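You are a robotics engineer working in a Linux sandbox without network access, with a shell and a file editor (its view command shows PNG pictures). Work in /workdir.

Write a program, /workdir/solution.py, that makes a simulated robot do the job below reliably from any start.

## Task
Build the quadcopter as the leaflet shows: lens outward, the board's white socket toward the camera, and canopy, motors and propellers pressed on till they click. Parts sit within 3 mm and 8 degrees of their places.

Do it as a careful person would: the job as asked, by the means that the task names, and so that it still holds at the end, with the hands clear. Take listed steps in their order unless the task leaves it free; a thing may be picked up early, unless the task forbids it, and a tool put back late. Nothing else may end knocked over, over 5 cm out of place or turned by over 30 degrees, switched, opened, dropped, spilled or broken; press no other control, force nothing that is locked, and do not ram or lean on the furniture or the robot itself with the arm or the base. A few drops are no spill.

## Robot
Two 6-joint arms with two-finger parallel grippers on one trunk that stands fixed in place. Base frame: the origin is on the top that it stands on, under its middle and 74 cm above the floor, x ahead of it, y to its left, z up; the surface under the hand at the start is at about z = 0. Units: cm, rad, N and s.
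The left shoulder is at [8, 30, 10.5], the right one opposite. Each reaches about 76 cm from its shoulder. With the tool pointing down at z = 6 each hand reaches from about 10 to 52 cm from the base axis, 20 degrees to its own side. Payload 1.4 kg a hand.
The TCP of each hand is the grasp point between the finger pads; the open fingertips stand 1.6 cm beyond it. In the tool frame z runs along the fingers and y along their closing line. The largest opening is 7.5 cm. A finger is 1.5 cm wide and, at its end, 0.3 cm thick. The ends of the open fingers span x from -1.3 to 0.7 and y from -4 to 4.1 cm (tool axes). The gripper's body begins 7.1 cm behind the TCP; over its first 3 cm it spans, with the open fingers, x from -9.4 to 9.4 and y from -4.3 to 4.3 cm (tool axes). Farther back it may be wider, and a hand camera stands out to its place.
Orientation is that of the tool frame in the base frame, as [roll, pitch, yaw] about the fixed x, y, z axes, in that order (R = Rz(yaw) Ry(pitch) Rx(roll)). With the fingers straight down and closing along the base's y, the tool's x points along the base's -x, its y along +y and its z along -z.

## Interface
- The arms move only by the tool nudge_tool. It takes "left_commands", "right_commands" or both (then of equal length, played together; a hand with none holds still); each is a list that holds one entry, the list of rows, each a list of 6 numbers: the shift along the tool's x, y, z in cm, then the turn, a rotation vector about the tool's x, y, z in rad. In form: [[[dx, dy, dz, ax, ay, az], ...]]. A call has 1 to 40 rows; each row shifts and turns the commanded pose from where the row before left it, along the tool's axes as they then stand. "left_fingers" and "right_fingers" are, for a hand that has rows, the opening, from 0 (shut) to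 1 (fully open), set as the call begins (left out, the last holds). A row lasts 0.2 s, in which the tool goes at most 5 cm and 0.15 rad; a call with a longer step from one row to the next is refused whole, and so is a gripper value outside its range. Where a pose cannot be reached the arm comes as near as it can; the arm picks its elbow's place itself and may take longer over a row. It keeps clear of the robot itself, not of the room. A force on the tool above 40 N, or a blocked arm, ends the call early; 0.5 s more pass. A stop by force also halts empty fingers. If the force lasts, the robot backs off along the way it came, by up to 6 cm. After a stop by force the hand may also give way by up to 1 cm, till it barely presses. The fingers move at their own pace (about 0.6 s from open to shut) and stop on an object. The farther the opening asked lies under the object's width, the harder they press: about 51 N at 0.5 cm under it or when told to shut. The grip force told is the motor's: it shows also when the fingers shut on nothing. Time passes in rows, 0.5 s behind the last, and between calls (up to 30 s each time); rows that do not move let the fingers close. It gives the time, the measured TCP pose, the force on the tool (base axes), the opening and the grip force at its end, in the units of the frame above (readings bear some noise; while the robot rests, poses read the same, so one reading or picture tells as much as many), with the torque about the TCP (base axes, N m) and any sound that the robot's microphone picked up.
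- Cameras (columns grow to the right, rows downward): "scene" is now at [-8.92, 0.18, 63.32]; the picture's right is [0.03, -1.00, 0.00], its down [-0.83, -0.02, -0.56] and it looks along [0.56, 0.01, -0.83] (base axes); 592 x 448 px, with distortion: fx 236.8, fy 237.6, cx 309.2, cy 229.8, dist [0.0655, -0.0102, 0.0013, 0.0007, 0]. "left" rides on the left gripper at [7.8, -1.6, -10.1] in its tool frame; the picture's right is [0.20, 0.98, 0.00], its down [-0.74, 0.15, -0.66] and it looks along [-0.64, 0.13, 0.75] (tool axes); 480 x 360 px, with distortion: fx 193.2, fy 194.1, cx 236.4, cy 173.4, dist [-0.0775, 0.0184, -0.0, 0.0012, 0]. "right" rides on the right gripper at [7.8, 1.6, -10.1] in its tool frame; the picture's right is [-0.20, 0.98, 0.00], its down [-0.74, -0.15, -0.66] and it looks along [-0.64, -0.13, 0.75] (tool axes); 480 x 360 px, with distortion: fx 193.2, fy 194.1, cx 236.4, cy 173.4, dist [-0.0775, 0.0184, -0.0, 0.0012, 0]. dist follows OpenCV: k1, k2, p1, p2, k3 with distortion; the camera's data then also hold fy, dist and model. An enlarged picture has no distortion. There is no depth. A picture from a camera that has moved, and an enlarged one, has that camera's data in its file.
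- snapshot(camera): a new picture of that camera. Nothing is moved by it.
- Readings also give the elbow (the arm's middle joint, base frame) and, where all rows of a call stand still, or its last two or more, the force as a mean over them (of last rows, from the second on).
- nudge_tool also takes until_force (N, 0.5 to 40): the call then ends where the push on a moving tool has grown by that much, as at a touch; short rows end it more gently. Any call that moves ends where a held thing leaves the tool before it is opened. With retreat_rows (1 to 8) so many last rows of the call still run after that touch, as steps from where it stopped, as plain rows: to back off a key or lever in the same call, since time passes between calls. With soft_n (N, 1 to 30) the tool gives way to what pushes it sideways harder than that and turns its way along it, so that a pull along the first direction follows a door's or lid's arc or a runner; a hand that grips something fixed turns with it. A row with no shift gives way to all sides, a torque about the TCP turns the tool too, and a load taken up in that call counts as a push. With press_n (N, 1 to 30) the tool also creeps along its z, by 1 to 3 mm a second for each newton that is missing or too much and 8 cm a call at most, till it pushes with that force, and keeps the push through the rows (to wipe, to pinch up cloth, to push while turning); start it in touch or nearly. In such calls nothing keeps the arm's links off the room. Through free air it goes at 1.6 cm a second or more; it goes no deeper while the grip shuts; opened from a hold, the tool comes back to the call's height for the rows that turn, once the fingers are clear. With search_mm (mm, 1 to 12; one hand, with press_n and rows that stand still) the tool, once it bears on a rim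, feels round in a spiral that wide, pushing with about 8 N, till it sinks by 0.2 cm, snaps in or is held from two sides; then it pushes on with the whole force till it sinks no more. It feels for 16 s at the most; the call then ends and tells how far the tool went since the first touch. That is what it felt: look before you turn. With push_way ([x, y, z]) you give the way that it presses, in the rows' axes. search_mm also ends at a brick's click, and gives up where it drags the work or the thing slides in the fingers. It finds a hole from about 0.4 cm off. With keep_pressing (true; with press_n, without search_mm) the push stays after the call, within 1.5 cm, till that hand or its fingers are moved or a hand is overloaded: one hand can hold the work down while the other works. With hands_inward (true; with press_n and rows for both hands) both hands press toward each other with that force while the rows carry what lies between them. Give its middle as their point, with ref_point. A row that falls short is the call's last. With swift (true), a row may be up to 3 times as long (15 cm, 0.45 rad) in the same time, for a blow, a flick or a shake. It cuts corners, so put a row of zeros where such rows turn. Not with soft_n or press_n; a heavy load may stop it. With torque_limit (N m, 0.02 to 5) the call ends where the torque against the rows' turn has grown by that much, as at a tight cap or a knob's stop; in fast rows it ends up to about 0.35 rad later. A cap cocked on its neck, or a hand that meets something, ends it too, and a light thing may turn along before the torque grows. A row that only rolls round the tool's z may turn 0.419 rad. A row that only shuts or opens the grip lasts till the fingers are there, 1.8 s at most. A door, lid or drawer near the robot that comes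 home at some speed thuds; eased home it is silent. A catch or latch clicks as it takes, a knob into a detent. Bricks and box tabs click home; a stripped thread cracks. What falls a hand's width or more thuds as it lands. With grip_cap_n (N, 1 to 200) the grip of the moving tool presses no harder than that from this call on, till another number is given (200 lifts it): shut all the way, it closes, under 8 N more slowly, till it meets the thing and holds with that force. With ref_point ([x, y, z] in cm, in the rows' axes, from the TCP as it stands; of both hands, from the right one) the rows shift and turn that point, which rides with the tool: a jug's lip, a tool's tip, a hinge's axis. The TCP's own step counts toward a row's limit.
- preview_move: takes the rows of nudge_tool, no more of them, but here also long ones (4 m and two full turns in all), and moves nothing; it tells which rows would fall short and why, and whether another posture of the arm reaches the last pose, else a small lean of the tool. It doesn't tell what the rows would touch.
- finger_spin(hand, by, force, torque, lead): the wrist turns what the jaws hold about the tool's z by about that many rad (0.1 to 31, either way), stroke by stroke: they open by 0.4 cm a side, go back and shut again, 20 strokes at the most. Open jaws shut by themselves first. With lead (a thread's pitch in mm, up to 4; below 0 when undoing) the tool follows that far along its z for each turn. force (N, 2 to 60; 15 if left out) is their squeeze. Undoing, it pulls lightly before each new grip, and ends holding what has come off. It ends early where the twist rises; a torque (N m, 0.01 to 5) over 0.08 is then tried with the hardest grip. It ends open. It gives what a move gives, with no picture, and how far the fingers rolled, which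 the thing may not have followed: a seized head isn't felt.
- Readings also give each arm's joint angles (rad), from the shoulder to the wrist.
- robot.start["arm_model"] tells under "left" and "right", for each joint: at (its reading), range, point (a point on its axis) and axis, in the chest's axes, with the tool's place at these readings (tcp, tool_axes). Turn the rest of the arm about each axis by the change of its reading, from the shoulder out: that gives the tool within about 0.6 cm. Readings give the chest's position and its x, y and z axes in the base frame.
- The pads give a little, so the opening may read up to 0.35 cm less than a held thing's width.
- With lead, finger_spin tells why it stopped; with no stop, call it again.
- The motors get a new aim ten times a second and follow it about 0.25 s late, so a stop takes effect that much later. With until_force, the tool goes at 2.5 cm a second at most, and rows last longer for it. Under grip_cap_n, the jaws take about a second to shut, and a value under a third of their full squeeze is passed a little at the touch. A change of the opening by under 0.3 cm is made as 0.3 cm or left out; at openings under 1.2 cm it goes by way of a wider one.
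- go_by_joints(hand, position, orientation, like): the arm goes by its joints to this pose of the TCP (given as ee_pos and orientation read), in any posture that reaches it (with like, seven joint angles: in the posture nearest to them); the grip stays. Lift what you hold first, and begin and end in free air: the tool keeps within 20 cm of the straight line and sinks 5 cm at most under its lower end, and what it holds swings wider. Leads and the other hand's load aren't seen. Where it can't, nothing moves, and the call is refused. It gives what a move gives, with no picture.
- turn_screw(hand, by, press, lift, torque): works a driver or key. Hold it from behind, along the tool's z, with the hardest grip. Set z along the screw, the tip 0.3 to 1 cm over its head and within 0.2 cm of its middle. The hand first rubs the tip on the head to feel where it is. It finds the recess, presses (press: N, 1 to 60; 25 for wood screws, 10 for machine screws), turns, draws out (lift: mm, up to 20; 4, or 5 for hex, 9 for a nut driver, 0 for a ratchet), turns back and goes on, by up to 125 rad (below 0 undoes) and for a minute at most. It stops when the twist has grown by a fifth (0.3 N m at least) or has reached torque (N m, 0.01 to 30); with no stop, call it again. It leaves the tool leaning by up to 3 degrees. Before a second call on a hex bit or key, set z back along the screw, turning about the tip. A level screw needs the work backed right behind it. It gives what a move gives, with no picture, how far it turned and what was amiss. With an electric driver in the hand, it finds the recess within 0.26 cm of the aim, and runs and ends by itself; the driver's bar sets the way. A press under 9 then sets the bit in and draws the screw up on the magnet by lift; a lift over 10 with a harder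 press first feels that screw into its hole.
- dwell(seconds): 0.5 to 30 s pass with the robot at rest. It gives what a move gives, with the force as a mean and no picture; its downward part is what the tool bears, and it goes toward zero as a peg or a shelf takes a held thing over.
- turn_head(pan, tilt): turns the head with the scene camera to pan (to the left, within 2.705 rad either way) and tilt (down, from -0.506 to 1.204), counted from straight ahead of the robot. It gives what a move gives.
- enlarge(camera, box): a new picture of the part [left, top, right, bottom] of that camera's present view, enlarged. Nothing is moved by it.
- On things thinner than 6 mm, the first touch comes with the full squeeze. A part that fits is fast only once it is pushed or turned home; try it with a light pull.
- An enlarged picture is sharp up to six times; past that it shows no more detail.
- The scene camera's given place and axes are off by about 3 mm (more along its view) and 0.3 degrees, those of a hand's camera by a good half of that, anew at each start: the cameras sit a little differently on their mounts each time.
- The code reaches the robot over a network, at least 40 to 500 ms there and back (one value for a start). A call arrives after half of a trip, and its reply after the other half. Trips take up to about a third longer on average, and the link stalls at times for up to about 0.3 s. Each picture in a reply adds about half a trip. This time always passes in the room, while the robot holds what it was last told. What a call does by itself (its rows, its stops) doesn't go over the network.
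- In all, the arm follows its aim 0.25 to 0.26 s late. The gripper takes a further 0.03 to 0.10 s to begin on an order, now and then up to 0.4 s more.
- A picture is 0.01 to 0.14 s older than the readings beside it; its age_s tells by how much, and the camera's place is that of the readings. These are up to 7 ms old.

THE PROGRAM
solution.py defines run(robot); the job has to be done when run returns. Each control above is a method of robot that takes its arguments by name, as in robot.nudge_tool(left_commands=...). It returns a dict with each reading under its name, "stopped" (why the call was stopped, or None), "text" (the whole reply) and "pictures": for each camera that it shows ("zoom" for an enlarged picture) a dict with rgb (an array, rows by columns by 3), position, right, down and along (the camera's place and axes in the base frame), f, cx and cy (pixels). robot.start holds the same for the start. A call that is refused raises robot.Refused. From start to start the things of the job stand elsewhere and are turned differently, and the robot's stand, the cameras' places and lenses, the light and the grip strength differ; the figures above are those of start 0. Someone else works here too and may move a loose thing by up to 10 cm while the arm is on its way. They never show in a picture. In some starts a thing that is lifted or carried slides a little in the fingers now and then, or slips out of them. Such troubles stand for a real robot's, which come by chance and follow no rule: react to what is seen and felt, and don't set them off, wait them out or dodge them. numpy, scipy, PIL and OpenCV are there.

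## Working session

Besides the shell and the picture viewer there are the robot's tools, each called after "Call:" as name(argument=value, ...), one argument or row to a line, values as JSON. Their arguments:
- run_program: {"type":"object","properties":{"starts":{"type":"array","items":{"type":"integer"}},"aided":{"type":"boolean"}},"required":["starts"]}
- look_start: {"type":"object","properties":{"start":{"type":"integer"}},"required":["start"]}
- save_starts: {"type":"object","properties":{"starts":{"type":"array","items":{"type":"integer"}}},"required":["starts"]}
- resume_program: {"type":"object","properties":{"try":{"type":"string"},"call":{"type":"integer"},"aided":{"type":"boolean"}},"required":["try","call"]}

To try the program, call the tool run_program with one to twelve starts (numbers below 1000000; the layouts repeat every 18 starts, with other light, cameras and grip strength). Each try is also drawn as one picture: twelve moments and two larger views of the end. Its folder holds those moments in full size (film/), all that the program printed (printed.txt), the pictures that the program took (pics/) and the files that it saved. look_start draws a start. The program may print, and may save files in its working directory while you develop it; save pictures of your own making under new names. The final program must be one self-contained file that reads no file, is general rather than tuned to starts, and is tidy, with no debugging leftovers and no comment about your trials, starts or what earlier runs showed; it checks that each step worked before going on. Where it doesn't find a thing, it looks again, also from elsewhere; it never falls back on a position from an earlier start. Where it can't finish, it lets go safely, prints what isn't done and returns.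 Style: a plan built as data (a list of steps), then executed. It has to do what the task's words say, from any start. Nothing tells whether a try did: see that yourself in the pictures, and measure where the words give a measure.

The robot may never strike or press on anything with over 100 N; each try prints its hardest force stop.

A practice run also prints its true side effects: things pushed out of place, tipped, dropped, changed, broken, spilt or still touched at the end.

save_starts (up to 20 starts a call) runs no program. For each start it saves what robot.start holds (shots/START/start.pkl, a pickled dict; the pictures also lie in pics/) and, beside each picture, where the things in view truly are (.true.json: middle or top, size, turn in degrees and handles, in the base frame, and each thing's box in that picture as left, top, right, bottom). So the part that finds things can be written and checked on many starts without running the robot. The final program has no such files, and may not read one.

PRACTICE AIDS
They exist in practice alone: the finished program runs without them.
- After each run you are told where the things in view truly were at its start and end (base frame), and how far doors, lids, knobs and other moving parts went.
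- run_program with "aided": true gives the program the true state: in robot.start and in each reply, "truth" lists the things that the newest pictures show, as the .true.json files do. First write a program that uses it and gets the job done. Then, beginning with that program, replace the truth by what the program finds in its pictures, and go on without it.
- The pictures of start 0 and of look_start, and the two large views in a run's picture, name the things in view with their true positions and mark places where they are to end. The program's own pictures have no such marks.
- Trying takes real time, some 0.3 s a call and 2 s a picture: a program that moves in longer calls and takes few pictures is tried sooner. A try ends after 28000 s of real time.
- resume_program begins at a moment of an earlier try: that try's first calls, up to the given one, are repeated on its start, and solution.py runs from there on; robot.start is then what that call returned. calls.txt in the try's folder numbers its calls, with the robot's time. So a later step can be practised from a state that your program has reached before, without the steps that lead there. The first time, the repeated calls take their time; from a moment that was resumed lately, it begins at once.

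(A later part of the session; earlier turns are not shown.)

Call:
run_program(
  starts=[40,51],
)

```text
start 40: the program ran to its end; ended at 285 s after 162 calls; force stops 0; side effects: none; picture: runs/022_start40/film.png
truly, at the start (base frame, cm): quadcopter frame middle [18.0, -9.3, 2.0], turned 98.0 degrees; flight battery middle [40.2, 20.0, 0.8], turned -148.0 degrees; flight board middle [37.7, 8.6, 1.9], turned -61.0 degrees; flight camera middle [28.3, 4.4, 1.2], turned -114.0 degrees; quadcopter motor middle [11.0, 2.6, 0.9], turned -41.0 degrees; quadcopter motor middle [45.1, 10.7, 0.9], turned -150.0 degrees; quadcopter motor middle [21.8, 5.9, 0.9], turned 174.0 degrees; quadcopter motor middle [35.3, -0.2, 0.9], turned 175.0 degrees; blue propeller middle [44.5, -15.4, 0.6], turned 122.0 degrees; orange propeller middle [31.9, -13.0, 0.6], turned -85.0 degrees; blue propeller middle [49.8, -43.1, 0.6], turned -14.0 degrees; white canopy middle [40.7, -29.2, 1.3], turned -64.0 degrees; propeller board middle [23.1, -34.1, 0.8], turned -64.0 degrees; board rest middle [37.7, 8.6, 0.7], turned -61.0 degrees; quadcopter leaflet middle [60.9, -10.0, 13.3], turned -90.0 degrees; scrap tray middle [18.8, 56.5, 1.1], turned -90.0 degrees
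truly, at the end (base frame, cm): quadcopter frame middle [18.0, -9.3, 2.0], turned 98.0 degrees; flight battery middle [40.2, 20.0, 0.8], turned -148.0 degrees; flight board middle [37.7, 8.6, 1.9], turned -61.0 degrees; flight camera middle [28.3, 4.4, 1.2], turned -114.0 degrees; quadcopter motor middle [11.0, 2.6, 0.9], turned -41.0 degrees; quadcopter motor middle [45.1, 10.7, 0.9], turned -150.0 degrees; quadcopter motor middle [21.8, 5.9, 0.9], turned 174.0 degrees; quadcopter motor middle [35.3, -0.2, 0.9], turned 175.0 degrees; orange propeller middle [22.9, -47.8, 0.8], turned -9.0 degrees; blue propeller middle [44.5, -15.4, 0.6], turned 122.0 degrees; orange propeller middle [31.9, -13.0, 0.6], turned -85.0 degrees; blue propeller middle [49.8, -43.1, 0.6], turned -14.0 degrees; white canopy middle [40.7, -29.2, 1.3], turned -64.0 degrees; propeller board middle [23.1, -34.1, 0.8], turned -64.0 degrees; board rest middle [37.7, 8.6, 0.7], turned -61.0 degrees; scrap tray middle [18.8, 56.5, 1.1], turned -90.0 degrees
battery into its tray: no battery is within reach
battery into its tray: no battery is within reach
battery into its tray: no battery is within reach
battery into its tray: no battery is within reach
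battery into its tray: no battery is within reach
battery into its tray: no battery is within reach
battery into its tray: no battery is within reach
battery into its tray: no battery is within reach
FAILED battery into its tray
calls 162 clock 285.0 wall 507 cpu 166

start 51: the program ran to its end; ended at 72 s after 66 calls; force stops 0; side effects: none; picture: runs/022_start51/film.png
truly, at the start (base frame, cm): quadcopter frame middle [38.7, 7.7, 2.0], turned 81.0 degrees; flight battery middle [36.9, 35.3, 0.8], turned 96.0 degrees; flight board middle [39.7, 25.6, 1.9], turned -116.0 degrees; flight camera middle [22.2, 1.0, 1.2], turned -150.0 degrees; quadcopter motor middle [47.9, 37.2, 0.9], turned 30.0 degrees; quadcopter motor middle [14.8, 29.5, 0.9], turned 35.0 degrees; quadcopter motor middle [27.6, 11.8, 0.9], turned 98.0 degrees; quadcopter motor middle [12.9, 12.3, 0.9], turned -164.0 degrees; orange propeller middle [21.1, 16.0, 0.6], turned 104.0 degrees; blue propeller middle [26.3, -9.6, 0.6], turned 0.0 degrees; orange propeller middle [22.1, -30.2, 0.6], turned -6.0 degrees; blue propeller middle [15.5, 5.3, 0.6], turned 0.0 degrees; white canopy middle [51.7, -19.3, 1.3], turned 131.0 degrees; board rest middle [39.7, 25.6, 0.7], turned -116.0 degrees; propeller board middle [34.8, -14.5, 0.8], turned -90.0 degrees; quadcopter leaflet middle [60.3, 11.1, 13.3], turned -89.0 degrees
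truly, at the end (base frame, cm): quadcopter frame middle [38.7, 7.7, 2.0], turned 81.0 degrees; flight battery middle [38.7, 7.7, 2.4], turned 82.0 degrees; flight board middle [39.7, 25.6, 1.9], turned -116.0 degrees; flight camera middle [22.2, 1.0, 1.2], turned -150.0 degrees; quadcopter motor middle [47.9, 37.2, 0.9], turned 30.0 degrees; quadcopter motor middle [14.8, 29.5, 0.9], turned 35.0 degrees; quadcopter motor middle [27.6, 11.8, 0.9], turned 98.0 degrees; quadcopter motor middle [12.9, 12.3, 0.9], turned -164.0 degrees; orange propeller middle [21.1, 16.0, 0.6], turned 104.0 degrees; blue propeller middle [26.3, -9.6, 0.6], turned 0.0 degrees; orange propeller middle [22.1, -30.2, 0.6], turned -6.0 degrees; blue propeller middle [15.5, 5.3, 0.6], turned 0.0 degrees; white canopy middle [51.7, -19.3, 1.3], turned 131.0 degrees; board rest middle [39.7, 25.6, 0.7], turned -116.0 degrees; quadcopter leaflet middle [60.3, 11.1, 13.3], turned -89.0 degrees; propeller board middle [34.8, -14.5, 0.8], turned -90.0 degrees
calls 66 clock 72.2 wall 130 cpu 14
```

```bash
cd /workdir; ls; wc -l src/*.py; cat solution.py; ls dev runs | head -80; cat dev/harness.py
```

```text
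dev
mont.py
pics
runs
shots
solution.py
src
start0
tmp
  179 src/a_geometry.py
  118 src/b_shapes.py
  214 src/c_fitting.py
  209 src/d_arms.py
  292 src/e_planning.py
  192 src/f_survey.py
  190 src/g_bench.py
  262 src/h_hands.py
  102 src/i_job.py
 1758 total
import sys; sys.path.insert(0,'/workdir/dev')
def run(robot):
    import harness
    harness.go(robot,last=4)
dev:
__pycache__
an1.py
collect.py
devtools.py
exp1.py
exp2.py
harness.py
kin.py
lg.sh
lib0.py
models0.py
plan_test.py
rect.py
sf.py
show.py
st.sh
survey_test.py

runs:
002_start0
003_start5
004_start2
005_start12
006_start5
007_start1
008_start1
009_start1
010_start1
011_start1
012_start1
013_start1
014_start1
015_start1
016_start1
017_start18
017_start19
017_start20
017_start21
018_start22
018_start23
018_start24
018_start25
018_start26
018_start27
018_start28
018_start29
018_start30
018_start31
019_start1
020_start1
021_start32
021_start33
021_start34
021_start35
022_start40
022_start51
import sys, os, time, traceback; sys.path.insert(0,'/workdir/dev')
import devtools as D
from devtools import *
cv2.setNumThreads(1)
LOG=open('log.txt','w'); os.makedirs('fits',exist_ok=True); ST=dict(n=0,clock=0,fits=0,t0=time.time(),step=-1)
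def fmt(x):
    if isinstance(x,np.ndarray): return '['+' '.join('%.2f'%v for v in x.ravel())+']'
    if isinstance(x,(float,np.floating)): return '%.2f'%x
    return str(x)
def log(*a):
    if a[0]=='guess': a=a[:5]+(a[5][:3,3],'yaw%.0f tilt%.0f'%(np.degrees(yaw_of(a[5])),np.degrees(tilt_of(a[5]))))
    if a[0]=='=====': ST['step']+=1; dump(a[2]); a=a[:2]+('step',ST['step'],'call',ST['n'],'wall %.0f'%(time.time()-ST['t0']))
    if a[0]=='survey':
        _,pic,things=a; k=ST['fits']=ST['fits']+1; it=[t.body for t in things if t.kind in SEEN and pic.inside(pic.project(t.middle))]
        try: cv2.imwrite('fits/%04d.jpg'%k,draw(pic,it,gain=1.1)[:,:,::-1],[1,90]); save(k,pic,dict(things=[(t.kind,t.place,t.seat) for t in things]))
        except Exception as e: print('draw',e,file=LOG)
        a=('  #%d survey'%k,' '.join('%s(%.1f,%.1f,%.1f%s)'%(t.kind[:3],*t.middle,'' if is_upright(t.place) else 'L') for t in things if t.kind in SEEN and t.seat is None))
    if len(a)==7 and isinstance(a[2],Fit):
        tag,kind,fit,before,pic,shape,others=a; d=step_between(before,fit.pose); k=ST['fits']=ST['fits']+1
        try:
            im=np.clip(pic.rgb*1.15,0,255).astype('u1'); l=outline(pic,shape,fit.pose,others,700)
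            for (x,y),w in zip(l.pixels,l.weights): im[int(round(y)),int(round(x))]=(255,255,0) if w>.5 else (255,80,255)
            cv2.imwrite('fits/%04d.jpg'%k,im[:,:,::-1],[1,92])
            save(k,pic,dict(kind=kind,before=before,fit=fit.pose,others=[(next((n for n,s in SHAPES.items() if s is o[0]),None),o[1]) for o in others]))
        except Exception as e: print('draw',e,file=LOG)
        a=('  #%d'%k,tag,kind,'m%.2f n%d'%(fit.match,fit.seen),d[:3],np.degrees(d[3:]))
    print(*map(fmt,a),file=LOG,flush=True)
def save(k,pic,d):
    pickle.dump(dict(d,jpg=cv2.imencode('.jpg',np.clip(pic.rgb,0,255).astype('u1'),[1,97])[1],f=pic.f,centre=pic.centre,call=ST['n'],pose=pic.pose,width=ST.get('width'),tool=pic.hidden[0][1] if pic.hidden else None),open('fits/%04d.pkl'%k,'wb'))
D.log=log
class Proxy:
    def __init__(s,r): s.r=r; s.start=r.start; s.Refused=r.Refused; s.seen=set(r.start)|{h+" joints allow a turn about the tool's z of" for h in SIDES}
    def __getattr__(s,name):
        def f(**k):
            r=getattr(s.r,name)(**k); ST['n']+=1; ST['clock']=r.get('clock',ST['clock'])
            if name not in('enlarge','snapshot'):
                h='left' if 'left_commands' in k else 'right'; ST['width']=r[h+'_width']
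                extra={x:r[x] for x in r if x not in s.seen and x not in('truth','text') and 'mean force' not in x}
                opts={x:(round(v,2) if isinstance(v,float) else v) for x,v in k.items() if 'commands' not in x and x!='push_way'}
                print('%d t%.0f %s%d %s -> %s F%s w%.2f g%.0f %s %s'%(ST['n'],ST['clock'],h[0].upper(),len(k.get(h+'_commands',[[]])[0]),opts or '',fmt(np.array(r[h+'_ee_pos'])),' '.join('%.0f'%v for v in r[h+'_wrist_force']),r[h+'_width'],r[h+'_finger_force'],r.get('stopped') or '',extra or ''),file=LOG,flush=True)
            elif r.get('heard'): print('HEARD in picture',r['heard'],file=LOG,flush=True)
            return r
        return f
def dump(h):
    lens=lambda l:dict({k:v for k,v in l.items() if k!='rgb'},shape=l['rgb'].shape)
    st=dict(things=[(t.kind,t.place,t.seat) for t in h.things],arms=[(a.errors,a.doubt,a.mount) for a in h.arms],lens=dict(left=lens(h.arms[0].lens),right=lens(h.arms[1].lens),scene=lens(h.lens)),step=ST['step'])
    pickle.dump(st,open('state_%d.pkl'%ST['n'],'wb'))
STOCK=Counter(step.arguments[0] for step in PLAN if step.action is Job.build)
def restore(robot,path):
    st=pickle.load(open(path,'rb')); robot.start=dict(robot.start,pictures={k:dict(l,rgb=np.zeros(l['shape'],'u1')) for k,l in st['lens'].items()})
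    ST['n']=int(path.split('_')[-1][:-4]); ST['step']=st['step']-1
    h=Job(robot,STOCK); h.things=[]
    for k,p,s in st['things']:
        if k=='fence': continue
        t=Thing(k,p); t.seat=s; h.things.append(t)
    h.things.append(Thing('fence',pose(),fence(h.things)))
    h.frame=[t for t in h.things if t.kind=='frame'][0]
    for a,(e,d,m) in zip(h.arms,st['arms']): a.errors,a.doubt,a.mount=e,d,m
    return h,st['step']
def go(robot,state=None,last=99):
    robot=Proxy(robot)
    try:
        if state or last<99:
            h,first=restore(robot,state) if state else (Job(robot,STOCK),0)
            for step in PLAN[first:last+1]:
                log('=====',step.name,h)
                if not h.see_through(step): print('FAILED',step.name); h.give_up(); break
        else: run(robot)
    except Exception:
        log(traceback.format_exc()); print(traceback.format_exc()[-600:])
    print('calls',ST['n'],'clock',ST['clock'],'wall %.0f cpu %.0f'%(time.time()-ST['t0'],time.process_time()))
```

```bash
cd /workdir; cat src/a_geometry.py src/b_shapes.py
```

```text
import itertools
from collections import Counter, namedtuple
from functools import lru_cache, partial

import cv2
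import numpy as np
from scipy.spatial import ConvexHull
from scipy.spatial.distance import cdist
from scipy.spatial.transform import Rotation

# ---------------------------------------------------------------- poses (cm, rad)

PI = np.pi
UP = np.array([0.0, 0.0, 1.0])


def rot_x(a):
    c, s = np.cos(a), np.sin(a)
    return np.array([[1, 0, 0], [0, c, -s], [0, s, c]])


def rot_y(a):
    c, s = np.cos(a), np.sin(a)
    return np.array([[c, 0, s], [0, 1, 0], [-s, 0, c]])


def rot_z(a):
    c, s = np.cos(a), np.sin(a)
    return np.array([[c, -s, 0], [s, c, 0], [0, 0, 1]])


def rot(vector):
    return cv2.Rodrigues(np.asarray(vector, float))[0]


def rotvec(matrix):
    return Rotation.from_matrix(matrix).as_rotvec()


def pose(place=(0, 0, 0), turn=None):
    result = np.eye(4)
    result[:3, 3] = place
    if turn is not None:
        result[:3, :3] = turn
    return result


def inv(t):
    return pose(-t[:3, :3].T @ t[:3, 3], t[:3, :3].T)


def apply(t, points):
    return np.asarray(points, float) @ t[:3, :3].T + t[:3, 3]


def norm(vector):
    return float(np.linalg.norm(vector))


def unit(vectors):
    return vectors / np.maximum(np.linalg.norm(vectors, axis=-1, keepdims=True), 1e-9)


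def wrap(angle, period=2 * PI):
    return (angle + period / 2) % period - period / 2


def raised(t, height):
    return pose((0, 0, height)) @ t


def stepped(t, step):
    """Shifts a pose by step[:3] and turns it about its own origin by step[3:], both in the outer axes."""
    return pose(t[:3, 3] + step[:3], rot(step[3:]) @ t[:3, :3])


def step_between(a, b):
    return np.r_[b[:3, 3] - a[:3, 3], rotvec(b[:3, :3] @ a[:3, :3].T)]


def turn_onto(a, b):
    """The least rotation that takes direction a to direction b."""
    axis = np.cross(a, b)
    if norm(axis) < 1e-9:
        return np.eye(3) if np.dot(a, b) > 0 else rot(PI * unit(np.cross(a, np.roll(a, 1) + 0.1)))
    return rot(unit(axis) * np.arctan2(norm(axis), np.dot(a, b)))


def yaw_of(t):
    return float(np.arctan2(t[1, 0], t[0, 0]))


def tilt_of(t):
    return float(np.arccos(np.clip(t[2, 2], -1, 1)))


# ---------------------------------------------------------------- shapes

class Solid:
    """A convex piece of one paint. Only the outline of a smooth piece makes edges in a picture."""

    def __init__(self, points, paint, smooth=False, faint=False):
        points = np.asarray(points, float)
        hull = ConvexHull(points)
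        self.paint, self.faint = paint, faint
        self.corners = points[hull.vertices]
        self.planes = hull.equations[np.unique(hull.equations.round(4) + 0.0, axis=0, return_index=True)[1]]
        ends, faces = [], []
        for i, (triangle, neighbours) in enumerate(zip(hull.simplices, hull.neighbors)):
            for k, j in enumerate(neighbours):
                if j > i and hull.equations[i, :3] @ hull.equations[j, :3] < 0.9999:
                    ends.append(points[np.delete(triangle, k)])
                    faces.append(hull.equations[[i, j], :3])
        self.ends, self.faces = np.array(ends), np.array(faces)
        self.sharp = ((self.faces[:, 0] * self.faces[:, 1]).sum(1) < 0.9) & (not smooth)


class Shape:
    """A rigid thing made of solids."""

    def __init__(self, solids):
        self.solids = solids
        self.paints = np.array([s.paint for s in solids])
        self.faint = np.array([s.faint for s in solids])
        self.corners = np.vstack([s.corners for s in solids])
        self.outer = self.corners[ConvexHull(self.corners).vertices]
        self.middle = (self.corners.min(0) + self.corners.max(0)) / 2
        self.radius = float(np.linalg.norm(self.corners - self.middle, axis=1).max())
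        self.balls = np.array([[*s.corners.mean(0), np.linalg.norm(s.corners - s.corners.mean(0), axis=1).max()]
                               for s in solids])
        self.ends = np.vstack([s.ends for s in solids])
        self.faces = np.vstack([s.faces for s in solids])
        self.sharp = np.concatenate([s.sharp for s in solids])
        self.owner = np.concatenate([np.full(len(s.ends), i) for i, s in enumerate(solids)])

    def cast(self, origin, rays):
        """For unit rays from one origin: the distance to the first solid hit, its index and its normal there."""
        depth, which, normal = np.full(len(rays), np.inf), np.full(len(rays), -1), np.zeros((len(rays), 3))
        offsets = self.balls[:, :3] - origin
        passes = (offsets ** 2).sum(1) - (rays @ offsets.T) ** 2 < self.balls[:, 3] ** 2
        for i in np.flatnonzero(passes.any(0)):
            rows, planes = np.flatnonzero(passes[:, i]), self.solids[i].planes
            slope = rays[rows] @ planes[:, :3].T
            slope[np.abs(slope) < 1e-9] = 1e-9
            cross = -(planes[:, :3] @ origin + planes[:, 3]) / slope
            entries = np.where(slope < 0, cross, -np.inf)
            near, far = entries.max(1), np.where(slope > 0, cross, np.inf).min(1)
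            hit = (near < far) & (near > 0) & (near < depth[rows])
            depth[rows[hit]], which[rows[hit]] = near[hit], i
            normal[rows[hit]] = planes[entries[hit].argmax(1), :3]
        return depth, which, normal

    def distance(self, points, enough):
        """How near the nearest of some points comes to the shape (negative inside it), if nearer than enough."""
        near = cdist(points, self.balls[:, :3]) < self.balls[:, 3] + enough
        for i in np.flatnonzero(near.any(0)):
            planes = self.solids[i].planes
            enough = min(enough, (points[near[:, i]] @ planes[:, :3].T + planes[:, 3]).max(1).min())
        return float(enough)


def box(xs, ys, zs, rounding=0.0):
    corners = np.array(list(itertools.product(sorted(xs), sorted(ys), sorted(zs))), float)
    if not rounding:
        return corners
    octant = unit(np.array([p for p in itertools.product(range(4), repeat=3) if sum(p) == 3], float))
    signs = np.sign(corners - corners.mean(0))
    return np.vstack([c + s * rounding * (octant - 1) for c, s in zip(corners, signs)])


def lathe(profile, x=0.0, y=0.0, sides=28):
    """Points of a body turned about an upright axis; the profile lists (radius, height)."""
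    angles = np.arange(sides) * 2 * PI / sides
    ring = np.c_[np.cos(angles), np.sin(angles)] * (1 + (PI / sides) ** 2 / 3)
    return np.vstack([np.c_[ring * radius + (x, y), np.full(sides, z)] for radius, z in profile])


def both(half):
    return -half, half
# The frame's nose, with the pocket for the camera, points along its -y. Every part has z = 0 at its underside.
CORNERS = [(-1, -1), (1, -1), (1, 1), (-1, 1)]
CUP, DECK, POCKET = 6.2, 1.5, -4.7


def frame_shape():
    deck, pocket = (1.2, DECK), (DECK, 2.33)
    solids = [Solid(box(both(2.59), (-5.9, 5.59), deck), "teal")]
    for sx, sy in CORNERS:
        x, y, px, py = sx * CUP, sy * CUP, sx * 1.85, sy * 1.85
        solids += [
            Solid(lathe([(1.22, 1.15), (1.22, 2.44)], x, y), "teal"),
            Solid(lathe([(0.98, 2.43), (0.98, 2.442)], x, y), "hollow", faint=True),
            Solid(lathe([(0.4, 0), (0.55, 1.15)], x, y, 12), "foot", smooth=True, faint=True),
            Solid(box((1.5, 7.8), both(0.692), deck) @ rot_z(np.arctan2(sy, sx)).T, "teal"),
            Solid(box((sx * 1.32, sx * 1.5), (sy * 1.11, sy * 2.99), (DECK, 2.01)), "teal"),
            Solid(box((sx * 1.56, sx * 2.49), (sy * 1.56, sy * 2.14), (DECK, 3.17)), "teal"),
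            Solid(lathe([(0.277, 3.17), (0.277, 3.43)], px, py, 12), "teal"),
            Solid(lathe([(0.148, 3.43), (0.148, 3.9), (0.03, 4.05)], px, py, 12), "teal", smooth=True)]
    for s in (-1, 1):
        solids += [
            Solid(box(both(1.5), (s * 2.82, s * 2.99), (DECK, 2.01)), "teal"),
            Solid(box((s * 1.02, s * 1.2), (POCKET - 1.047, POCKET + 1.047), pocket), "teal"),
            Solid(box(both(1.2), (POCKET + s * 0.872, POCKET + s * 1.047), pocket), "teal")]
    return Shape(solids)


def battery_shape():
    shell, wrapping = box(both(1.25), both(2.755), (0.015, 1.575), 0.24), box(both(1.26), both(3), (0, 1.6), 0.31)
    solids = [Solid(np.clip(wrapping, (-9, -2.235, -9), (9, 2.235, 9)), "yellow", smooth=True)]
    for s in (-1, 1):
        solids.append(Solid(np.c_[shell[:, 0], s * np.maximum(shell[:, 1], 2.235), shell[:, 2]], "black", smooth=True))
    return Shape(solids)


def board_shape():
    solids = [Solid(box(both(2.2), both(2.2), (0, 0.155)), "green"),
              Solid(box(both(0.89), both(0.79), (0.1, 1.145)), "grey"),
              Solid(box(both(0.8), (-2.05, -1.46), (0.155, 0.54)), "white")]
    solids += [Solid(lathe([(0.205, 0.15), (0.205, 0.157)], sx * 1.85, sy * 1.85, 16), "hollow", faint=True)
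               for sx, sy in CORNERS]
    solids += [Solid(box(both(0.2), both(0.2), (0.155, 0.23)) + (x, y, 0), "black")
               for x in (-1.5, 1.5) for y in (-0.7, 0, 0.7)]
    return Shape(solids)


def canopy_shape():
    shell = np.vstack([box(both(2.5), both(2.5), (0, 1.77)), box(both(1.7), both(1.7), (1.77, 2.47))])
    return Shape([Solid(shell, "white"), Solid(box(both(2.27), both(2.27), (-0.002, 0.1)), "hollow")])


def camera_shape():
    lens = lathe([(0.607, 0.8), (0.607, 1.73), (0.545, 1.79)]) @ rot_x(PI / 2).T + (0, 0, 1.625)
    return Shape([Solid(box(both(0.954), both(0.804), (0, 2.41), 0.13), "grey", smooth=True),
                  Solid(lens, "black", smooth=True)])


def motor_shape():
    return Shape([Solid(lathe([(0.79, 0), (0.9, 0.11), (0.9, 1.11)]), "grey", smooth=True),
                  Solid(lathe([(0.9, 1.11), (0.9, 2.09), (0.79, 2.2)]), "red"),
                  Solid(lathe([(0.655, 2.19), (0.655, 2.202)]), "copper"),
                  Solid(lathe([(0.43, 2.19), (0.43, 2.204)]), "red"),
                  Solid(lathe([(0.23, 2.2), (0.23, 2.95), (0.18, 3.01)], sides=16), "grey", smooth=True)])


def propeller_shape(paint, handed):
    stations = [(0.55, 0.45, 0.65), (1.2, 0.59, 0.58), (2.0, 0.69, 0.5), (2.8, 0.705, 0.42), (3.6, 0.615, 0.34),
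                (4.4, 0.445, 0.26)]
    cuts = [box((x, x), both(chord), both(0.04))[:4] @ rot_x(handed * twist).T + (0, 0, 0.7)
            for x, chord, twist in stations]
    blades = [Solid(np.vstack(pair) @ rot_z(side).T, paint, smooth=True)
              for side in (0, PI) for pair in zip(cuts, cuts[1:])]
    return Shape([Solid(lathe([(0.75, 0), (0.75, 1.1)]), paint), Solid(lathe([(0.3, -0.002), (0.3, 0.1)], sides=16), "hollow")] + blades)


# Cuts through a finger in the tool's axes: z, the x of its two edges, its pad's and its back's distance from the jaw.
FINGER_CUTS = [(1.6, 0.45, -0.35, 0.02, 0.12), (1.45, 0.62, -0.45, 0, 0.24), (0.7, 0.7, -1.1, 0, 0.34),
               (-0.3, 0.7, -1.8, 0, 0.51), (-1.6, 0.7, -2.9, 0.06, 0.81), (-3.2, 0.7, -4.4, 0.16, 1.48),
               (-4.6, 0.7, -6.4, 0.24, 2.09), (-6.0, 0.7, -9.4, 0.3, 2.3)]


@lru_cache(maxsize=64)
def finger_shape(width, paint="finger", cuts=len(FINGER_CUTS)):
    solids = []
    for s in (-1, 1):
        rings = [[(x, s * (width / 2 + y), z) for x, y in ((front, pad), (front, back), (rear, pad), (rear, 0.7 * back))]
                 for z, front, rear, pad, back in FINGER_CUTS[:cuts]]
        solids += [Solid(a + b, paint, smooth=True) for a, b in zip(rings, rings[1:])]
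    return Shape(solids)


def rest_shape():
    return Shape([Solid(box(both(3), both(3), (0, 0.3)), "wood"), Solid(box(both(1.3), both(2.5), (0.3, 1.3)), "wood")])


def plank_shape():
    pegs = [Solid(lathe([(0.18, 0.9), (0.18, 1.5)], sx * 5.2, sy * 2.8, 8), "brass", smooth=True) for sx, sy in CORNERS]
    return Shape([Solid(box(both(11), both(5.5), (0, 0.9)), "pine")] + pegs)


def leaflet_shape():
    return Shape([Solid(np.vstack([box(both(9.65), both(21), (0, 0.1)), box(both(0.1), both(21), (0, 26.5))]), "white")])


def robot_shape():
    """The mast of the scene camera and the arms' feet."""
    mast = np.vstack([box(both(3.6), both(3.6), (0, 6)), box((-14, -6), both(2.5), (44, 45))])
    solids = [Solid(lathe([(5.2, 0), (5.2, 1.5)], sides=12), "robot"), Solid(mast, "robot")]
    for y in both(30):
        solids += [Solid(box((1.5, 10.5), (y - 10.3, y + 10.3), (0, 0.6)), "robot"),
                   Solid(lathe([(5, 0), (6.5, 8), (6.5, 15)], 6, y, 12), "robot")]
    return Shape(solids)


SHAPES = {"frame": frame_shape(), "battery": battery_shape(), "board": board_shape(), "canopy": canopy_shape(),
          "camera": camera_shape(), "motor": motor_shape(),
          "orange": propeller_shape("orange", 1), "blue": propeller_shape("blue", -1),
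          "rest": rest_shape(), "plank": plank_shape(), "leaflet": leaflet_shape(), "robot": robot_shape()}
```

```bash
cd /workdir; cat src/c_fitting.py src/d_arms.py
```

```text
# ---------------------------------------------------------------- pictures

def chroma(rgb):
    """Log ratios of red and of blue to green, and the log brightness."""
    log = np.log(np.asarray(rgb, np.float32) + 8)
    return log[..., 0] - log[..., 1], log[..., 2] - log[..., 1], log.max(-1)


def ramp(value, low, high):
    return np.clip((value - low) / (high - low), 0, 1)


def neutral(u, v, y):
    return ramp(u - v - 0.15 * ramp(y, 4.1, 3.7), 0.36, 0.2) * ramp(u, -0.35, -0.2) * ramp(v, 0.4, 0.25)


def shiny_orange(u, v, y):
    return ramp(y, 5.05, 5.25) * ramp(u + 0.4 * v, 0.1, 0.17) * ramp(v, -0.05, -0.15)


# How much a colour looks like each paint, from 0 to 1.
PAINTS = {
    "teal": lambda u, v, y: ramp(u, -0.25, -0.55) * ramp(v, -0.28, -0.14) * ramp(v, 0.5, 0.35),
    "green": lambda u, v, y: ramp(u, -0.2, -0.5) * ramp(v, -0.1, -0.22),
    "blue": lambda u, v, y: ramp(v + 0.15 * ramp(y, 5, 5.3), 0.27, 0.45),
    "yellow": lambda u, v, y: ramp(v, -0.75, -1.05) * ramp(u, 0.6, 0.45),
    "orange": lambda u, v, y: np.maximum(ramp(u, 0.45, 0.65) * ramp(v, -0.3, -0.5), shiny_orange(u, v, y)),
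    "red": lambda u, v, y: ramp(u, 0.3, 0.6) * ramp(u + v, 0.15, 0.4),
    "white": lambda u, v, y: neutral(u, v, y) * ramp(y, 4.2, 4.6),
    "grey": neutral,
    "black": lambda u, v, y: neutral(u, v, y) * ramp(y, 4.5, 4.1),
    "pine": lambda u, v, y: ramp(y - u - v, 5.15, 5.33) * ramp(v, -0.15, -0.3) * ramp(np.abs(u + 0.4 * v), 0.15, 0.1),
}


class Picture:
    """An undistorted picture with its camera's pose; `hidden` lists (shape, pose) of what rides with the camera."""

    def __init__(self, data, gain=1.0, hidden=()):
        self.rgb = np.asarray(data["rgb"], np.float32) * np.float32(gain)
        self.height, self.width = self.rgb.shape[:2]
        self.f, self.centre = float(data["f"]), np.array([data["cx"], data["cy"]], float) - 0.5
        left, _, right = np.linalg.svd(np.array([data["right"], data["down"], data["along"]], float).T)
        self.pose = pose(data["position"], left @ right)
        self.hidden = list(hidden)
        self.smooth = cv2.GaussianBlur(self.rgb, (0, 0), 0.9)
        self.chroma = chroma(self.smooth)
        self.maps = {}

    def paint(self, name, blur=0):
        if (name, blur) not in self.maps:
            self.maps[name, blur] = (cv2.GaussianBlur(self.paint(name), (0, 0), blur) if blur
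                                     else PAINTS[name](*self.chroma).astype(np.float32))
        return self.maps[name, blur]

    def project(self, points):
        local = apply(inv(self.pose), points)
        return local[..., :2] / np.maximum(local[..., 2:], 1e-3) * self.f + self.centre

    def rays(self, pixels):
        flat = (np.asarray(pixels, float) - self.centre) / self.f
        return unit(np.concatenate([flat, np.ones_like(flat[..., :1])], -1)) @ self.pose[:3, :3].T

    def on_level(self, pixels, height):
        rays = self.rays(pixels)
        return self.pose[:3, 3] + rays * ((height - self.pose[2, 3]) / np.minimum(rays[..., 2:], -1e-3))

    def inside(self, pixels, border=3):
        return ((pixels >= border) & (pixels <= np.array([self.width, self.height]) - 1 - border)).all(-1)

    def scale(self, point):
        """Pixels per cm at a point."""
        return self.f / max((point - self.pose[:3, 3]) @ self.pose[:3, 2], 1.0)

    def look_up(self, pixels, scene):
        """What the rays through pixels meet first: distance, index into scene, paint and normal."""
        rays, count = self.rays(pixels), len(pixels)
        depth, body = np.full(count, np.inf), np.full(count, -1)
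        paint, normal = np.full(count, "", "U8"), np.zeros((count, 3))
        for i, (shape, place) in enumerate(scene):
            d, solid, n = shape.cast(apply(inv(place), self.pose[:3, 3]), rays @ place[:3, :3])
            hit = d < depth
            depth[hit], body[hit], paint[hit] = d[hit], i, shape.paints[solid[hit]]
            normal[hit] = n[hit] @ place[:3, :3].T
        return depth, body, paint, normal


def sample(image, pixels):
    pixels = np.asarray(pixels, np.float32)
    return cv2.remap(image, pixels[..., 0], pixels[..., 1], cv2.INTER_LINEAR, borderMode=cv2.BORDER_REPLICATE)


# ---------------------------------------------------------------- fitting shapes to the edges in pictures

Outline = namedtuple("Outline", "points pixels normals inner outer weights")
Fit = namedtuple("Fit", "pose match seen spread")


def outline(picture, shape, place, others=(), count=500, border=3):
    """Points on the edges that a picture would show of a shape, with the paints on their two sides."""
    eye = apply(inv(place), picture.pose[:3, 3])
    facing = np.einsum("efk,ek->ef", shape.faces, eye - shape.ends.mean(1)) > 0
    edges = np.flatnonzero((facing[:, 0] != facing[:, 1]) | (facing.all(1) & shape.sharp))
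    ends = picture.project(apply(place, shape.ends[edges]))
    near = ((ends.max(1) > -40) & (ends.min(1) < np.array([picture.width, picture.height]) + 40)).all(1)
    lengths = np.minimum(np.linalg.norm(ends[:, 1] - ends[:, 0], axis=1), 2000) * near
    total = np.cumsum(lengths)
    marks = np.arange(1.0, total[-1], max(total[-1] / (2 * count), 2.0))
    index = np.searchsorted(total, marks)
    share = ((total[index] - marks) / lengths[index])[:, None]
    chosen = edges[index]
    points = apply(place, shape.ends[chosen, 0] * share + shape.ends[chosen, 1] * (1 - share))
    pixels = picture.project(points)
    normals = unit(ends[index, 1] - ends[index, 0])[:, ::-1] * (1, -1)
    outward = picture.project(points + 0.01 * shape.faces[chosen].sum(1) @ place[:3, :3].T) - pixels
    normals *= np.where((outward * normals).sum(1) < 0, -1, 1)[:, None]
    keep = picture.inside(pixels, border)
    points, pixels, normals, chosen = points[keep], pixels[keep], normals[keep], chosen[keep]

    scene = [(shape, place), *others, *picture.hidden]
    reach = np.linalg.norm(points - picture.pose[:3, 3], axis=1)
    offset = normals * (0.012 * picture.f / reach)[:, None]
    depth_in, body_in, inner, normal_in = picture.look_up(pixels - offset, scene)
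    depth_out, body_out, outer, normal_out = picture.look_up(pixels + offset, scene)
    keep = (body_in == 0) & (np.abs(depth_in - reach) < 0.25) & ((body_out <= 0) | (depth_out > reach))
    same = inner == outer
    flush = same & ((normal_in * normal_out).sum(1) > 0.9) & (np.abs(depth_out - reach) < 0.25)
    keep &= ~flush & (np.minimum(depth_out, depth_in) > reach - 0.25) & (outer != "finger")
    weights = np.where(same, 0.3, 1.0) * np.where(shape.faint[shape.owner[chosen]], 0.3, 1.0)
    return Outline(points[keep], pixels[keep], normals[keep], inner[keep], outer[keep], weights[keep])


def paint_step(picture, line, inside, outside, blur=0):
    """How well the paints at pixels inside and outside the outline's points differ as they should."""
    result = np.zeros(inside.shape[:2], np.float32)
    for inner, outer in set(zip(line.inner, line.outer)):
        rows = (line.inner == inner) & (line.outer == outer)
        signs = [(name, sign) for name, sign in ((inner, 1), (outer, -1)) if name in PAINTS and inner != outer]
        for name, sign in signs:
            image = picture.paint(name, blur)
            result[rows] += sign * (sample(image, inside[rows]) - sample(image, outside[rows])) / len(signs)
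    return result


def edge_candidates(picture, line, reach, keep=4):
    """The likeliest edges along each normal of an outline: their offsets in pixels and their strengths."""
    steps = np.arange(-reach - 2, reach + 3)
    along = line.pixels[:, None] + steps[:, None] * line.normals[:, None]
    side = 1.2 * line.normals[:, None, ::-1] * (1, -1)
    profile = sum(sample(picture.smooth, along + k * side) for k in (-1, 0, 1)) / 3
    slope = np.linalg.norm(profile[:, 2:] - profile[:, :-2], axis=2)
    before, middle, after = slope[:, :-2], slope[:, 1:-1], slope[:, 2:]
    spots, gap = along[:, 2:-2], 2.5 * line.normals[:, None]
    painted = np.isin(line.inner, list(PAINTS)) & (line.inner != line.outer)
    likely = np.where(painted[:, None], 0.08 + np.clip(paint_step(picture, line, spots - gap, spots + gap), 0, 1), 0.6)
    strength = ramp(middle, 2, 14) * likely * ((middle >= before) & (middle > after) & picture.inside(spots))
    peak = steps[2:-2] + np.clip(0.5 * (before - after) / np.minimum(before - 2 * middle + after, -1e-6), -0.5, 0.5)
    best = np.argsort(-strength, axis=1)[:, :keep]
    return np.take_along_axis(peak, best, 1), np.take_along_axis(strength, best, 1)


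def slopes(picture, line, centre):
    """How far each point of an outline moves along its normal as the shape shifts and turns about centre."""
    local = apply(inv(picture.pose), line.points)
    push = np.c_[line.normals, -(line.normals * local[:, :2]).sum(1) / local[:, 2]] * (picture.f / local[:, 2:])
    push = push @ picture.pose[:3, :3].T
    return np.c_[push, np.cross(line.points - centre, push)]


def fit_edges(pictures, shape, start, doubt, others=(), reaches=(12, 5, 3), expected=None, count=500):
    """Moves a shape till its edges lie on those in the pictures. doubt: the spread (6) round the expected pose."""
    place, expected = start, start if expected is None else expected
    prior = np.diag(1 / np.square(doubt)) if np.ndim(doubt) == 1 else np.linalg.inv(doubt)
    for reach in reaches:
        lines = [(p, line) for p in pictures if len((line := outline(p, shape, place, others, count)).points)]
        if not lines:
            return Fit(place, 0.0, 0, np.linalg.inv(prior))
        found = [edge_candidates(p, line, reach) for p, line in lines]
        offsets, strengths = np.vstack([f[0] for f in found]), np.vstack([f[1] for f in found])
        jacobian = np.vstack([slopes(p, line, place[:3, 3]) for p, line in lines])
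        weights = np.concatenate([line.weights for _, line in lines])
        trust = weights * min(1.0, 60 / weights.sum())
        drift, step = step_between(expected, place), np.zeros(6)
        for width in np.geomspace(reach / 1.5, max(reach / 6, 0.9), 8).repeat(2):
            votes = strengths * np.exp(-0.5 * ((offsets - (jacobian @ step)[:, None]) / width) ** 2)
            support = votes.sum(1)
            aim = (votes * offsets).sum(1) / (support + 1e-9)
            pull = trust * support / (support + 0.15) / max(width / 1.5, 0.7) ** 2
            information = jacobian.T @ (jacobian * pull[:, None]) + prior
            step = np.linalg.solve(information, jacobian.T @ (pull * aim) - prior @ drift)
        place = stepped(place, step)
    match = float(weights @ np.minimum(2 * support, 1) / weights.sum())
    return Fit(place, match, float(weights.sum()), np.linalg.inv(information))


def slide_onto(picture, shape, start, span, others=()):
    """Shifts a shape across the view, by up to span cm, to where its paints show best. Gives the pose and a score."""
    middle = apply(start, shape.middle)
    scale = picture.scale(middle)
    line = outline(picture, shape, start, others, count=200, border=-span * scale)
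    rows = np.flatnonzero(np.isin(line.inner, list(PAINTS)) & (line.inner != line.outer))
    if len(rows) < 8:
        return start, 0.0
    line = Outline(*(field[rows] for field in line))
    pitch = max(0.12 * scale, span * scale / 16, 1.5)
    ticks = np.arange(-round(span * scale / pitch), round(span * scale / pitch) + 1) * pitch
    shifts = np.stack(np.meshgrid(ticks, ticks), -1).reshape(-1, 2)
    spots, gap = line.pixels[:, None] + shifts, 1.2 * pitch * line.normals[:, None]
    steps = paint_step(picture, line, spots - gap, spots + gap, max(round(pitch / 2), 1)) * picture.inside(spots)
    scores = line.weights @ steps / line.weights.sum()
    best = np.argmax(scores * (1 - 0.15 * (shifts ** 2).sum(1) / (span * scale) ** 2))
    eye = picture.pose[:3, 3]
    moved = eye + picture.rays(picture.project(middle) + shifts[best]) * norm(middle - eye)
    return pose(moved - middle) @ start, float(scores[best])
# ---------------------------------------------------------------- the arms

class Trouble(Exception):
    """A step did not go as it should."""


SIDES = {"left": 1, "right": -1}
LOWEST = np.array([-2.58, -1.536, 0.45, -1.536, 0.035, -2.059])
HIGHEST = np.array([2.58, 2.059, 3.054, 1.536, 3.107, 2.059])
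UPPER_ARM, FOREARM, WRIST = np.array([0, 0, 26.4]), np.array([24.5, 0, 6.0]), np.array([7.4, 0, 0])
HAND, HAND_AXES = np.array([4.4, 0, 16.63]), rot_y(PI / 2)
MOUNTS = {"left": pose((7.78, -1.6, -10.11), rot((-0.5992, -0.4879, 1.3039))),
          "right": pose((7.78, 1.6, -10.11), rot((-0.5135, -0.633, 1.69)))}
SLACK = np.array([0.011, 0.008, 0.01, 0.02, 0.02, 0.03])  # more than the play and the sticking of each joint
PARKED = np.array([0, -0.55, 1.5, 1.35, PI / 2, 0])  # folded high, out of the scene camera's way
STILL = [0.0] * 6
FIRST_DOUBT = np.diag(np.square([0.04] * 6 + [0.4, 0.4, 0.1]))


def down(yaw):
    """Fingers straight down, the hand's camera on the side opposite to yaw."""
    return rot_z(yaw) @ np.diag([-1.0, 1, -1])


def shoulder(sign):
    return np.array([6, 30 * sign, 10.5])


def forward(sign, joints):
    turn = rot_z(-sign * joints[0])
    place = shoulder(sign) + 2 * turn[:, 0]
    for angle, link in ((joints[1], UPPER_ARM), (joints[2] - PI / 2, FOREARM), (joints[3], WRIST)):
        turn = turn @ rot_y(angle)
        place = place + turn @ link
    turn = turn @ rot_z(sign * (joints[4] - PI / 2)) @ rot_x(-sign * joints[5]) @ HAND_AXES
    return pose(place + turn @ HAND, turn)


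def inverse(sign, tool):
    """The joints for a tool pose, elbow up. Out of reach, the elbow comes out straight and so beyond its limit."""
    wrist = tool[:3, 3] - tool[:3, :3] @ HAND - shoulder(sign)
    yaw = np.arctan2(wrist[1], wrist[0])
    hand = rot_z(-yaw) @ tool[:3, :3] @ HAND_AXES.T
    swing, pitch = np.arcsin(np.clip(hand[1, 0], -1, 1)), wrap(np.arctan2(-hand[2, 0], hand[0, 0]) - PI / 2) + PI / 2
    rest = rot_z(-swing) @ rot_y(-pitch) @ hand
    out, up = np.hypot(wrist[0], wrist[1]) - 2 - WRIST[0] * np.cos(pitch), wrist[2] + WRIST[0] * np.sin(pitch)
    upper, fore = UPPER_ARM[2], np.hypot(FOREARM[0], FOREARM[2])
    bend = np.arccos(np.clip((out ** 2 + up ** 2 - upper ** 2 - fore ** 2) / (2 * upper * fore), -1, 1))
    lift = np.arctan2(out, up) - np.arctan2(fore * np.sin(bend), upper + fore * np.cos(bend))
    elbow = bend + np.arctan2(FOREARM[2], FOREARM[0])
    return np.array([-sign * yaw, lift, elbow, pitch - lift - elbow + PI / 2, sign * swing + PI / 2,
                     -sign * np.arctan2(rest[2, 1], rest[1, 1])])


def room(joints):
    """How far the joints are from their nearest limit."""
    return float(min((joints - LOWEST).min(), (HIGHEST - joints).min()))


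def raw_pixels(lens, camera, points):
    """Where points show in a camera's own, distorted view."""
    local = apply(inv(camera), points)
    flat = local[..., :2] / np.maximum(local[..., 2:], 1.0)
    square = np.minimum((flat ** 2).sum(-1, keepdims=True), 3.0)
    return flat * (1 + lens["dist"][0] * square + lens["dist"][1] * square ** 2) * lens["f"] + (lens["cx"], lens["cy"])


def zoom_box(lens, camera, point, field):
    """The part of a camera's view, at most six times smaller than all of it, that spans field cm round a point."""
    whole = np.array(lens["rgb"].shape[1::-1])
    size = whole * np.clip(field * lens["f"] / max(apply(inv(camera), point)[2], 1.0) / whole[1], 1 / 6, 1)
    corner = np.clip(raw_pixels(lens, camera, point) - size / 2, 0, whole - size)
    return [int(round(v)) for v in (*corner, *(corner + size))]


def tile_boxes(lens, corners, zoom):
    """Parts of a camera's view, zoom times smaller than all of it, that together cover some pixels."""
    whole = np.array(lens["rgb"].shape[1::-1])
    size = whole // zoom
    first, last = np.clip(np.min(corners, 0), 0, whole - size), np.clip(np.max(corners, 0), size, whole)
    counts = np.maximum(np.ceil((last - first - 6) / (size - 6)), 1).astype(int)
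    xs, ys = (np.linspace(*row).astype(int) for row in zip(first, last - size, counts))
    return [[int(v) for v in (x, y, x + size[0], y + size[1])] for y in ys for x in xs]


class Arm:
    """One arm. Its poses are true ones: the errors of its joint readings are learnt from what its camera sees."""

    def __init__(self, robot, side, lens):
        self.robot, self.side, self.sign, self.lens = robot, side, SIDES[side], lens
        self.reply, self.mount = robot.start, MOUNTS[side]
        self.errors, self.doubt = np.zeros(9), FIRST_DOUBT.copy()  # of the six joints, and of the shoulder's place
        self.load, self.grip, self.held_width = None, None, 0  # the part that it holds, its pose in the tool, its width
        self.heard = ""

    @property
    def width(self):
        return float(self.reply[self.side + "_width"])

    @property
    def force(self):
        return np.array(self.reply[self.side + "_wrist_force"], float)

    @property
    def joints(self):
        turn = Rotation.from_euler("xyz", self.reply[self.side + "_orientation"]).as_matrix()
        return inverse(self.sign, pose(self.reply[self.side + "_ee_pos"], turn))

    @property
    def tool(self):
        return self.tool_at(self.joints)

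    def tool_at(self, joints, errors=None):
        errors = self.errors if errors is None else errors
        return pose(errors[6:]) @ forward(self.sign, joints + errors[:6])

    def joints_for(self, tool):
        return inverse(self.sign, pose(-self.errors[6:]) @ tool) - self.errors[:6]

    def learn(self, seen, true, noise):
        """Corrects the errors, given where a thing was seen just now and where it truly is."""
        joints, in_hand = self.joints, inv(self.tool) @ seen
        self.doubt[:6, :6] += np.eye(6) * 0.001 ** 2
        errors = self.errors
        for _ in range(2):
            here = self.tool_at(joints, errors) @ in_hand
            slope = np.array([step_between(here, self.tool_at(joints, errors + 1e-4 * unit_step) @ in_hand)
                              for unit_step in np.eye(9)]).T / 1e-4
            gain = self.doubt @ slope.T @ np.linalg.inv(slope @ self.doubt @ slope.T + np.diag(np.square(noise)))
            errors = self.errors + gain @ (step_between(here, true) + slope @ (errors - self.errors))
        self.errors, self.doubt = errors, self.doubt - gain @ slope @ self.doubt

    @property
    def fingers(self):
        return finger_shape(round(self.width, 2)), self.tool

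    def enlarged(self, part_of_view):
        reply = self.robot.enlarge(camera=self.side, box=part_of_view)
        self.heard += str(reply.get("heard", ""))
        right, lower, along, position = (self.tool @ self.mount)[:3].T
        return dict(reply["pictures"]["zoom"], right=right, down=lower, along=along, position=position)

    def look(self, point, field):
        return Picture(self.enlarged(zoom_box(self.lens, self.tool @ self.mount, point, field)), hidden=[self.fingers])

    def send(self, rows, opening=None, **options):
        if opening is not None:
            options[self.side + "_fingers"] = float(np.clip(opening / 7.5, 0, 1))
        try:
            self.reply = self.robot.nudge_tool(**{self.side + "_commands": [rows]}, **options)
        except self.robot.Refused as refusal:
            raise Trouble(f"a move was refused: {refusal}") from refusal
        self.heard += str(self.reply.get("heard", ""))
        return self.reply["stopped"]

    def rows_through(self, track):
        rows, here = [], forward(self.sign, self.joints)
        for joints in track:
            there = forward(self.sign, joints)
            step = inv(here) @ there
            rows.append([float(v) for v in (*step[:3, 3], *rotvec(step[:3, :3]))])
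            here = there
        return rows

    def follow(self, track, **options):
        rows = self.rows_through(track)
        for first in range(0, len(rows), 40):
            if stopped := self.send(rows[first:first + 40], **options):
                raise Trouble(f"the {self.side} arm was stopped: {stopped}")

    def line(self, start, goal, pace):
        """Joints along a straight way between two poses."""
        step = step_between(start, goal)
        count = int(max(norm(step[:3]) / pace, norm(step[3:]) / 0.1)) + 1
        track = [self.joints_for(stepped(start, step * k / count)) for k in range(1, count + 1)]
        if min(room(joints) for joints in track) < -0.15:
            raise Trouble(f"the {self.side} arm cannot reach that far")
        return track

    def arc(self, start, goal, pace):
        """Joints along an even turn of all joints."""
        marks = [forward(self.sign, joints) for joints in np.linspace(start, goal, 7)]
        steps = [step_between(a, b) for a, b in zip(marks, marks[1:])]
        count = int(6 * max(max(norm(s[:3]) / pace, norm(s[3:]) / 0.13) for s in steps)) + 1
        return list(np.linspace(start, goal, count + 1)[1:])

    def glide(self, goal, pace=1.5, **options):
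        self.follow(self.line(self.tool, goal, pace), **options)

    def rise(self, height, pace=1.5, **options):
        self.glide(raised(self.tool, height), pace, **options)

    def come_down(self, goal, height):
        """Comes to a pose from above with each joint always from the same side, so that it stops repeatably."""
        top = raised(goal, height)
        above = self.joints_for(top)
        swing = self.joints_for(goal) - above
        side = np.where(np.abs(swing) > 0.1 * SLACK, np.sign(swing), 1)
        aside = above - side * np.maximum(SLACK - np.abs(swing), 0)
        start = self.tool
        lifted = raised(start, max(top[2, 3] - start[2, 3], 0))
        self.follow(self.line(start, lifted, 1.5) + self.arc(self.joints_for(lifted), aside, 1.5) + [aside, above]
                    + self.line(top, goal, 0.31))

    def open(self, opening):
        self.send([STILL] * 2, opening, grip_cap_n=200)

    def shut(self, force):
        self.send([STILL] * 5, 0, grip_cap_n=force)
```

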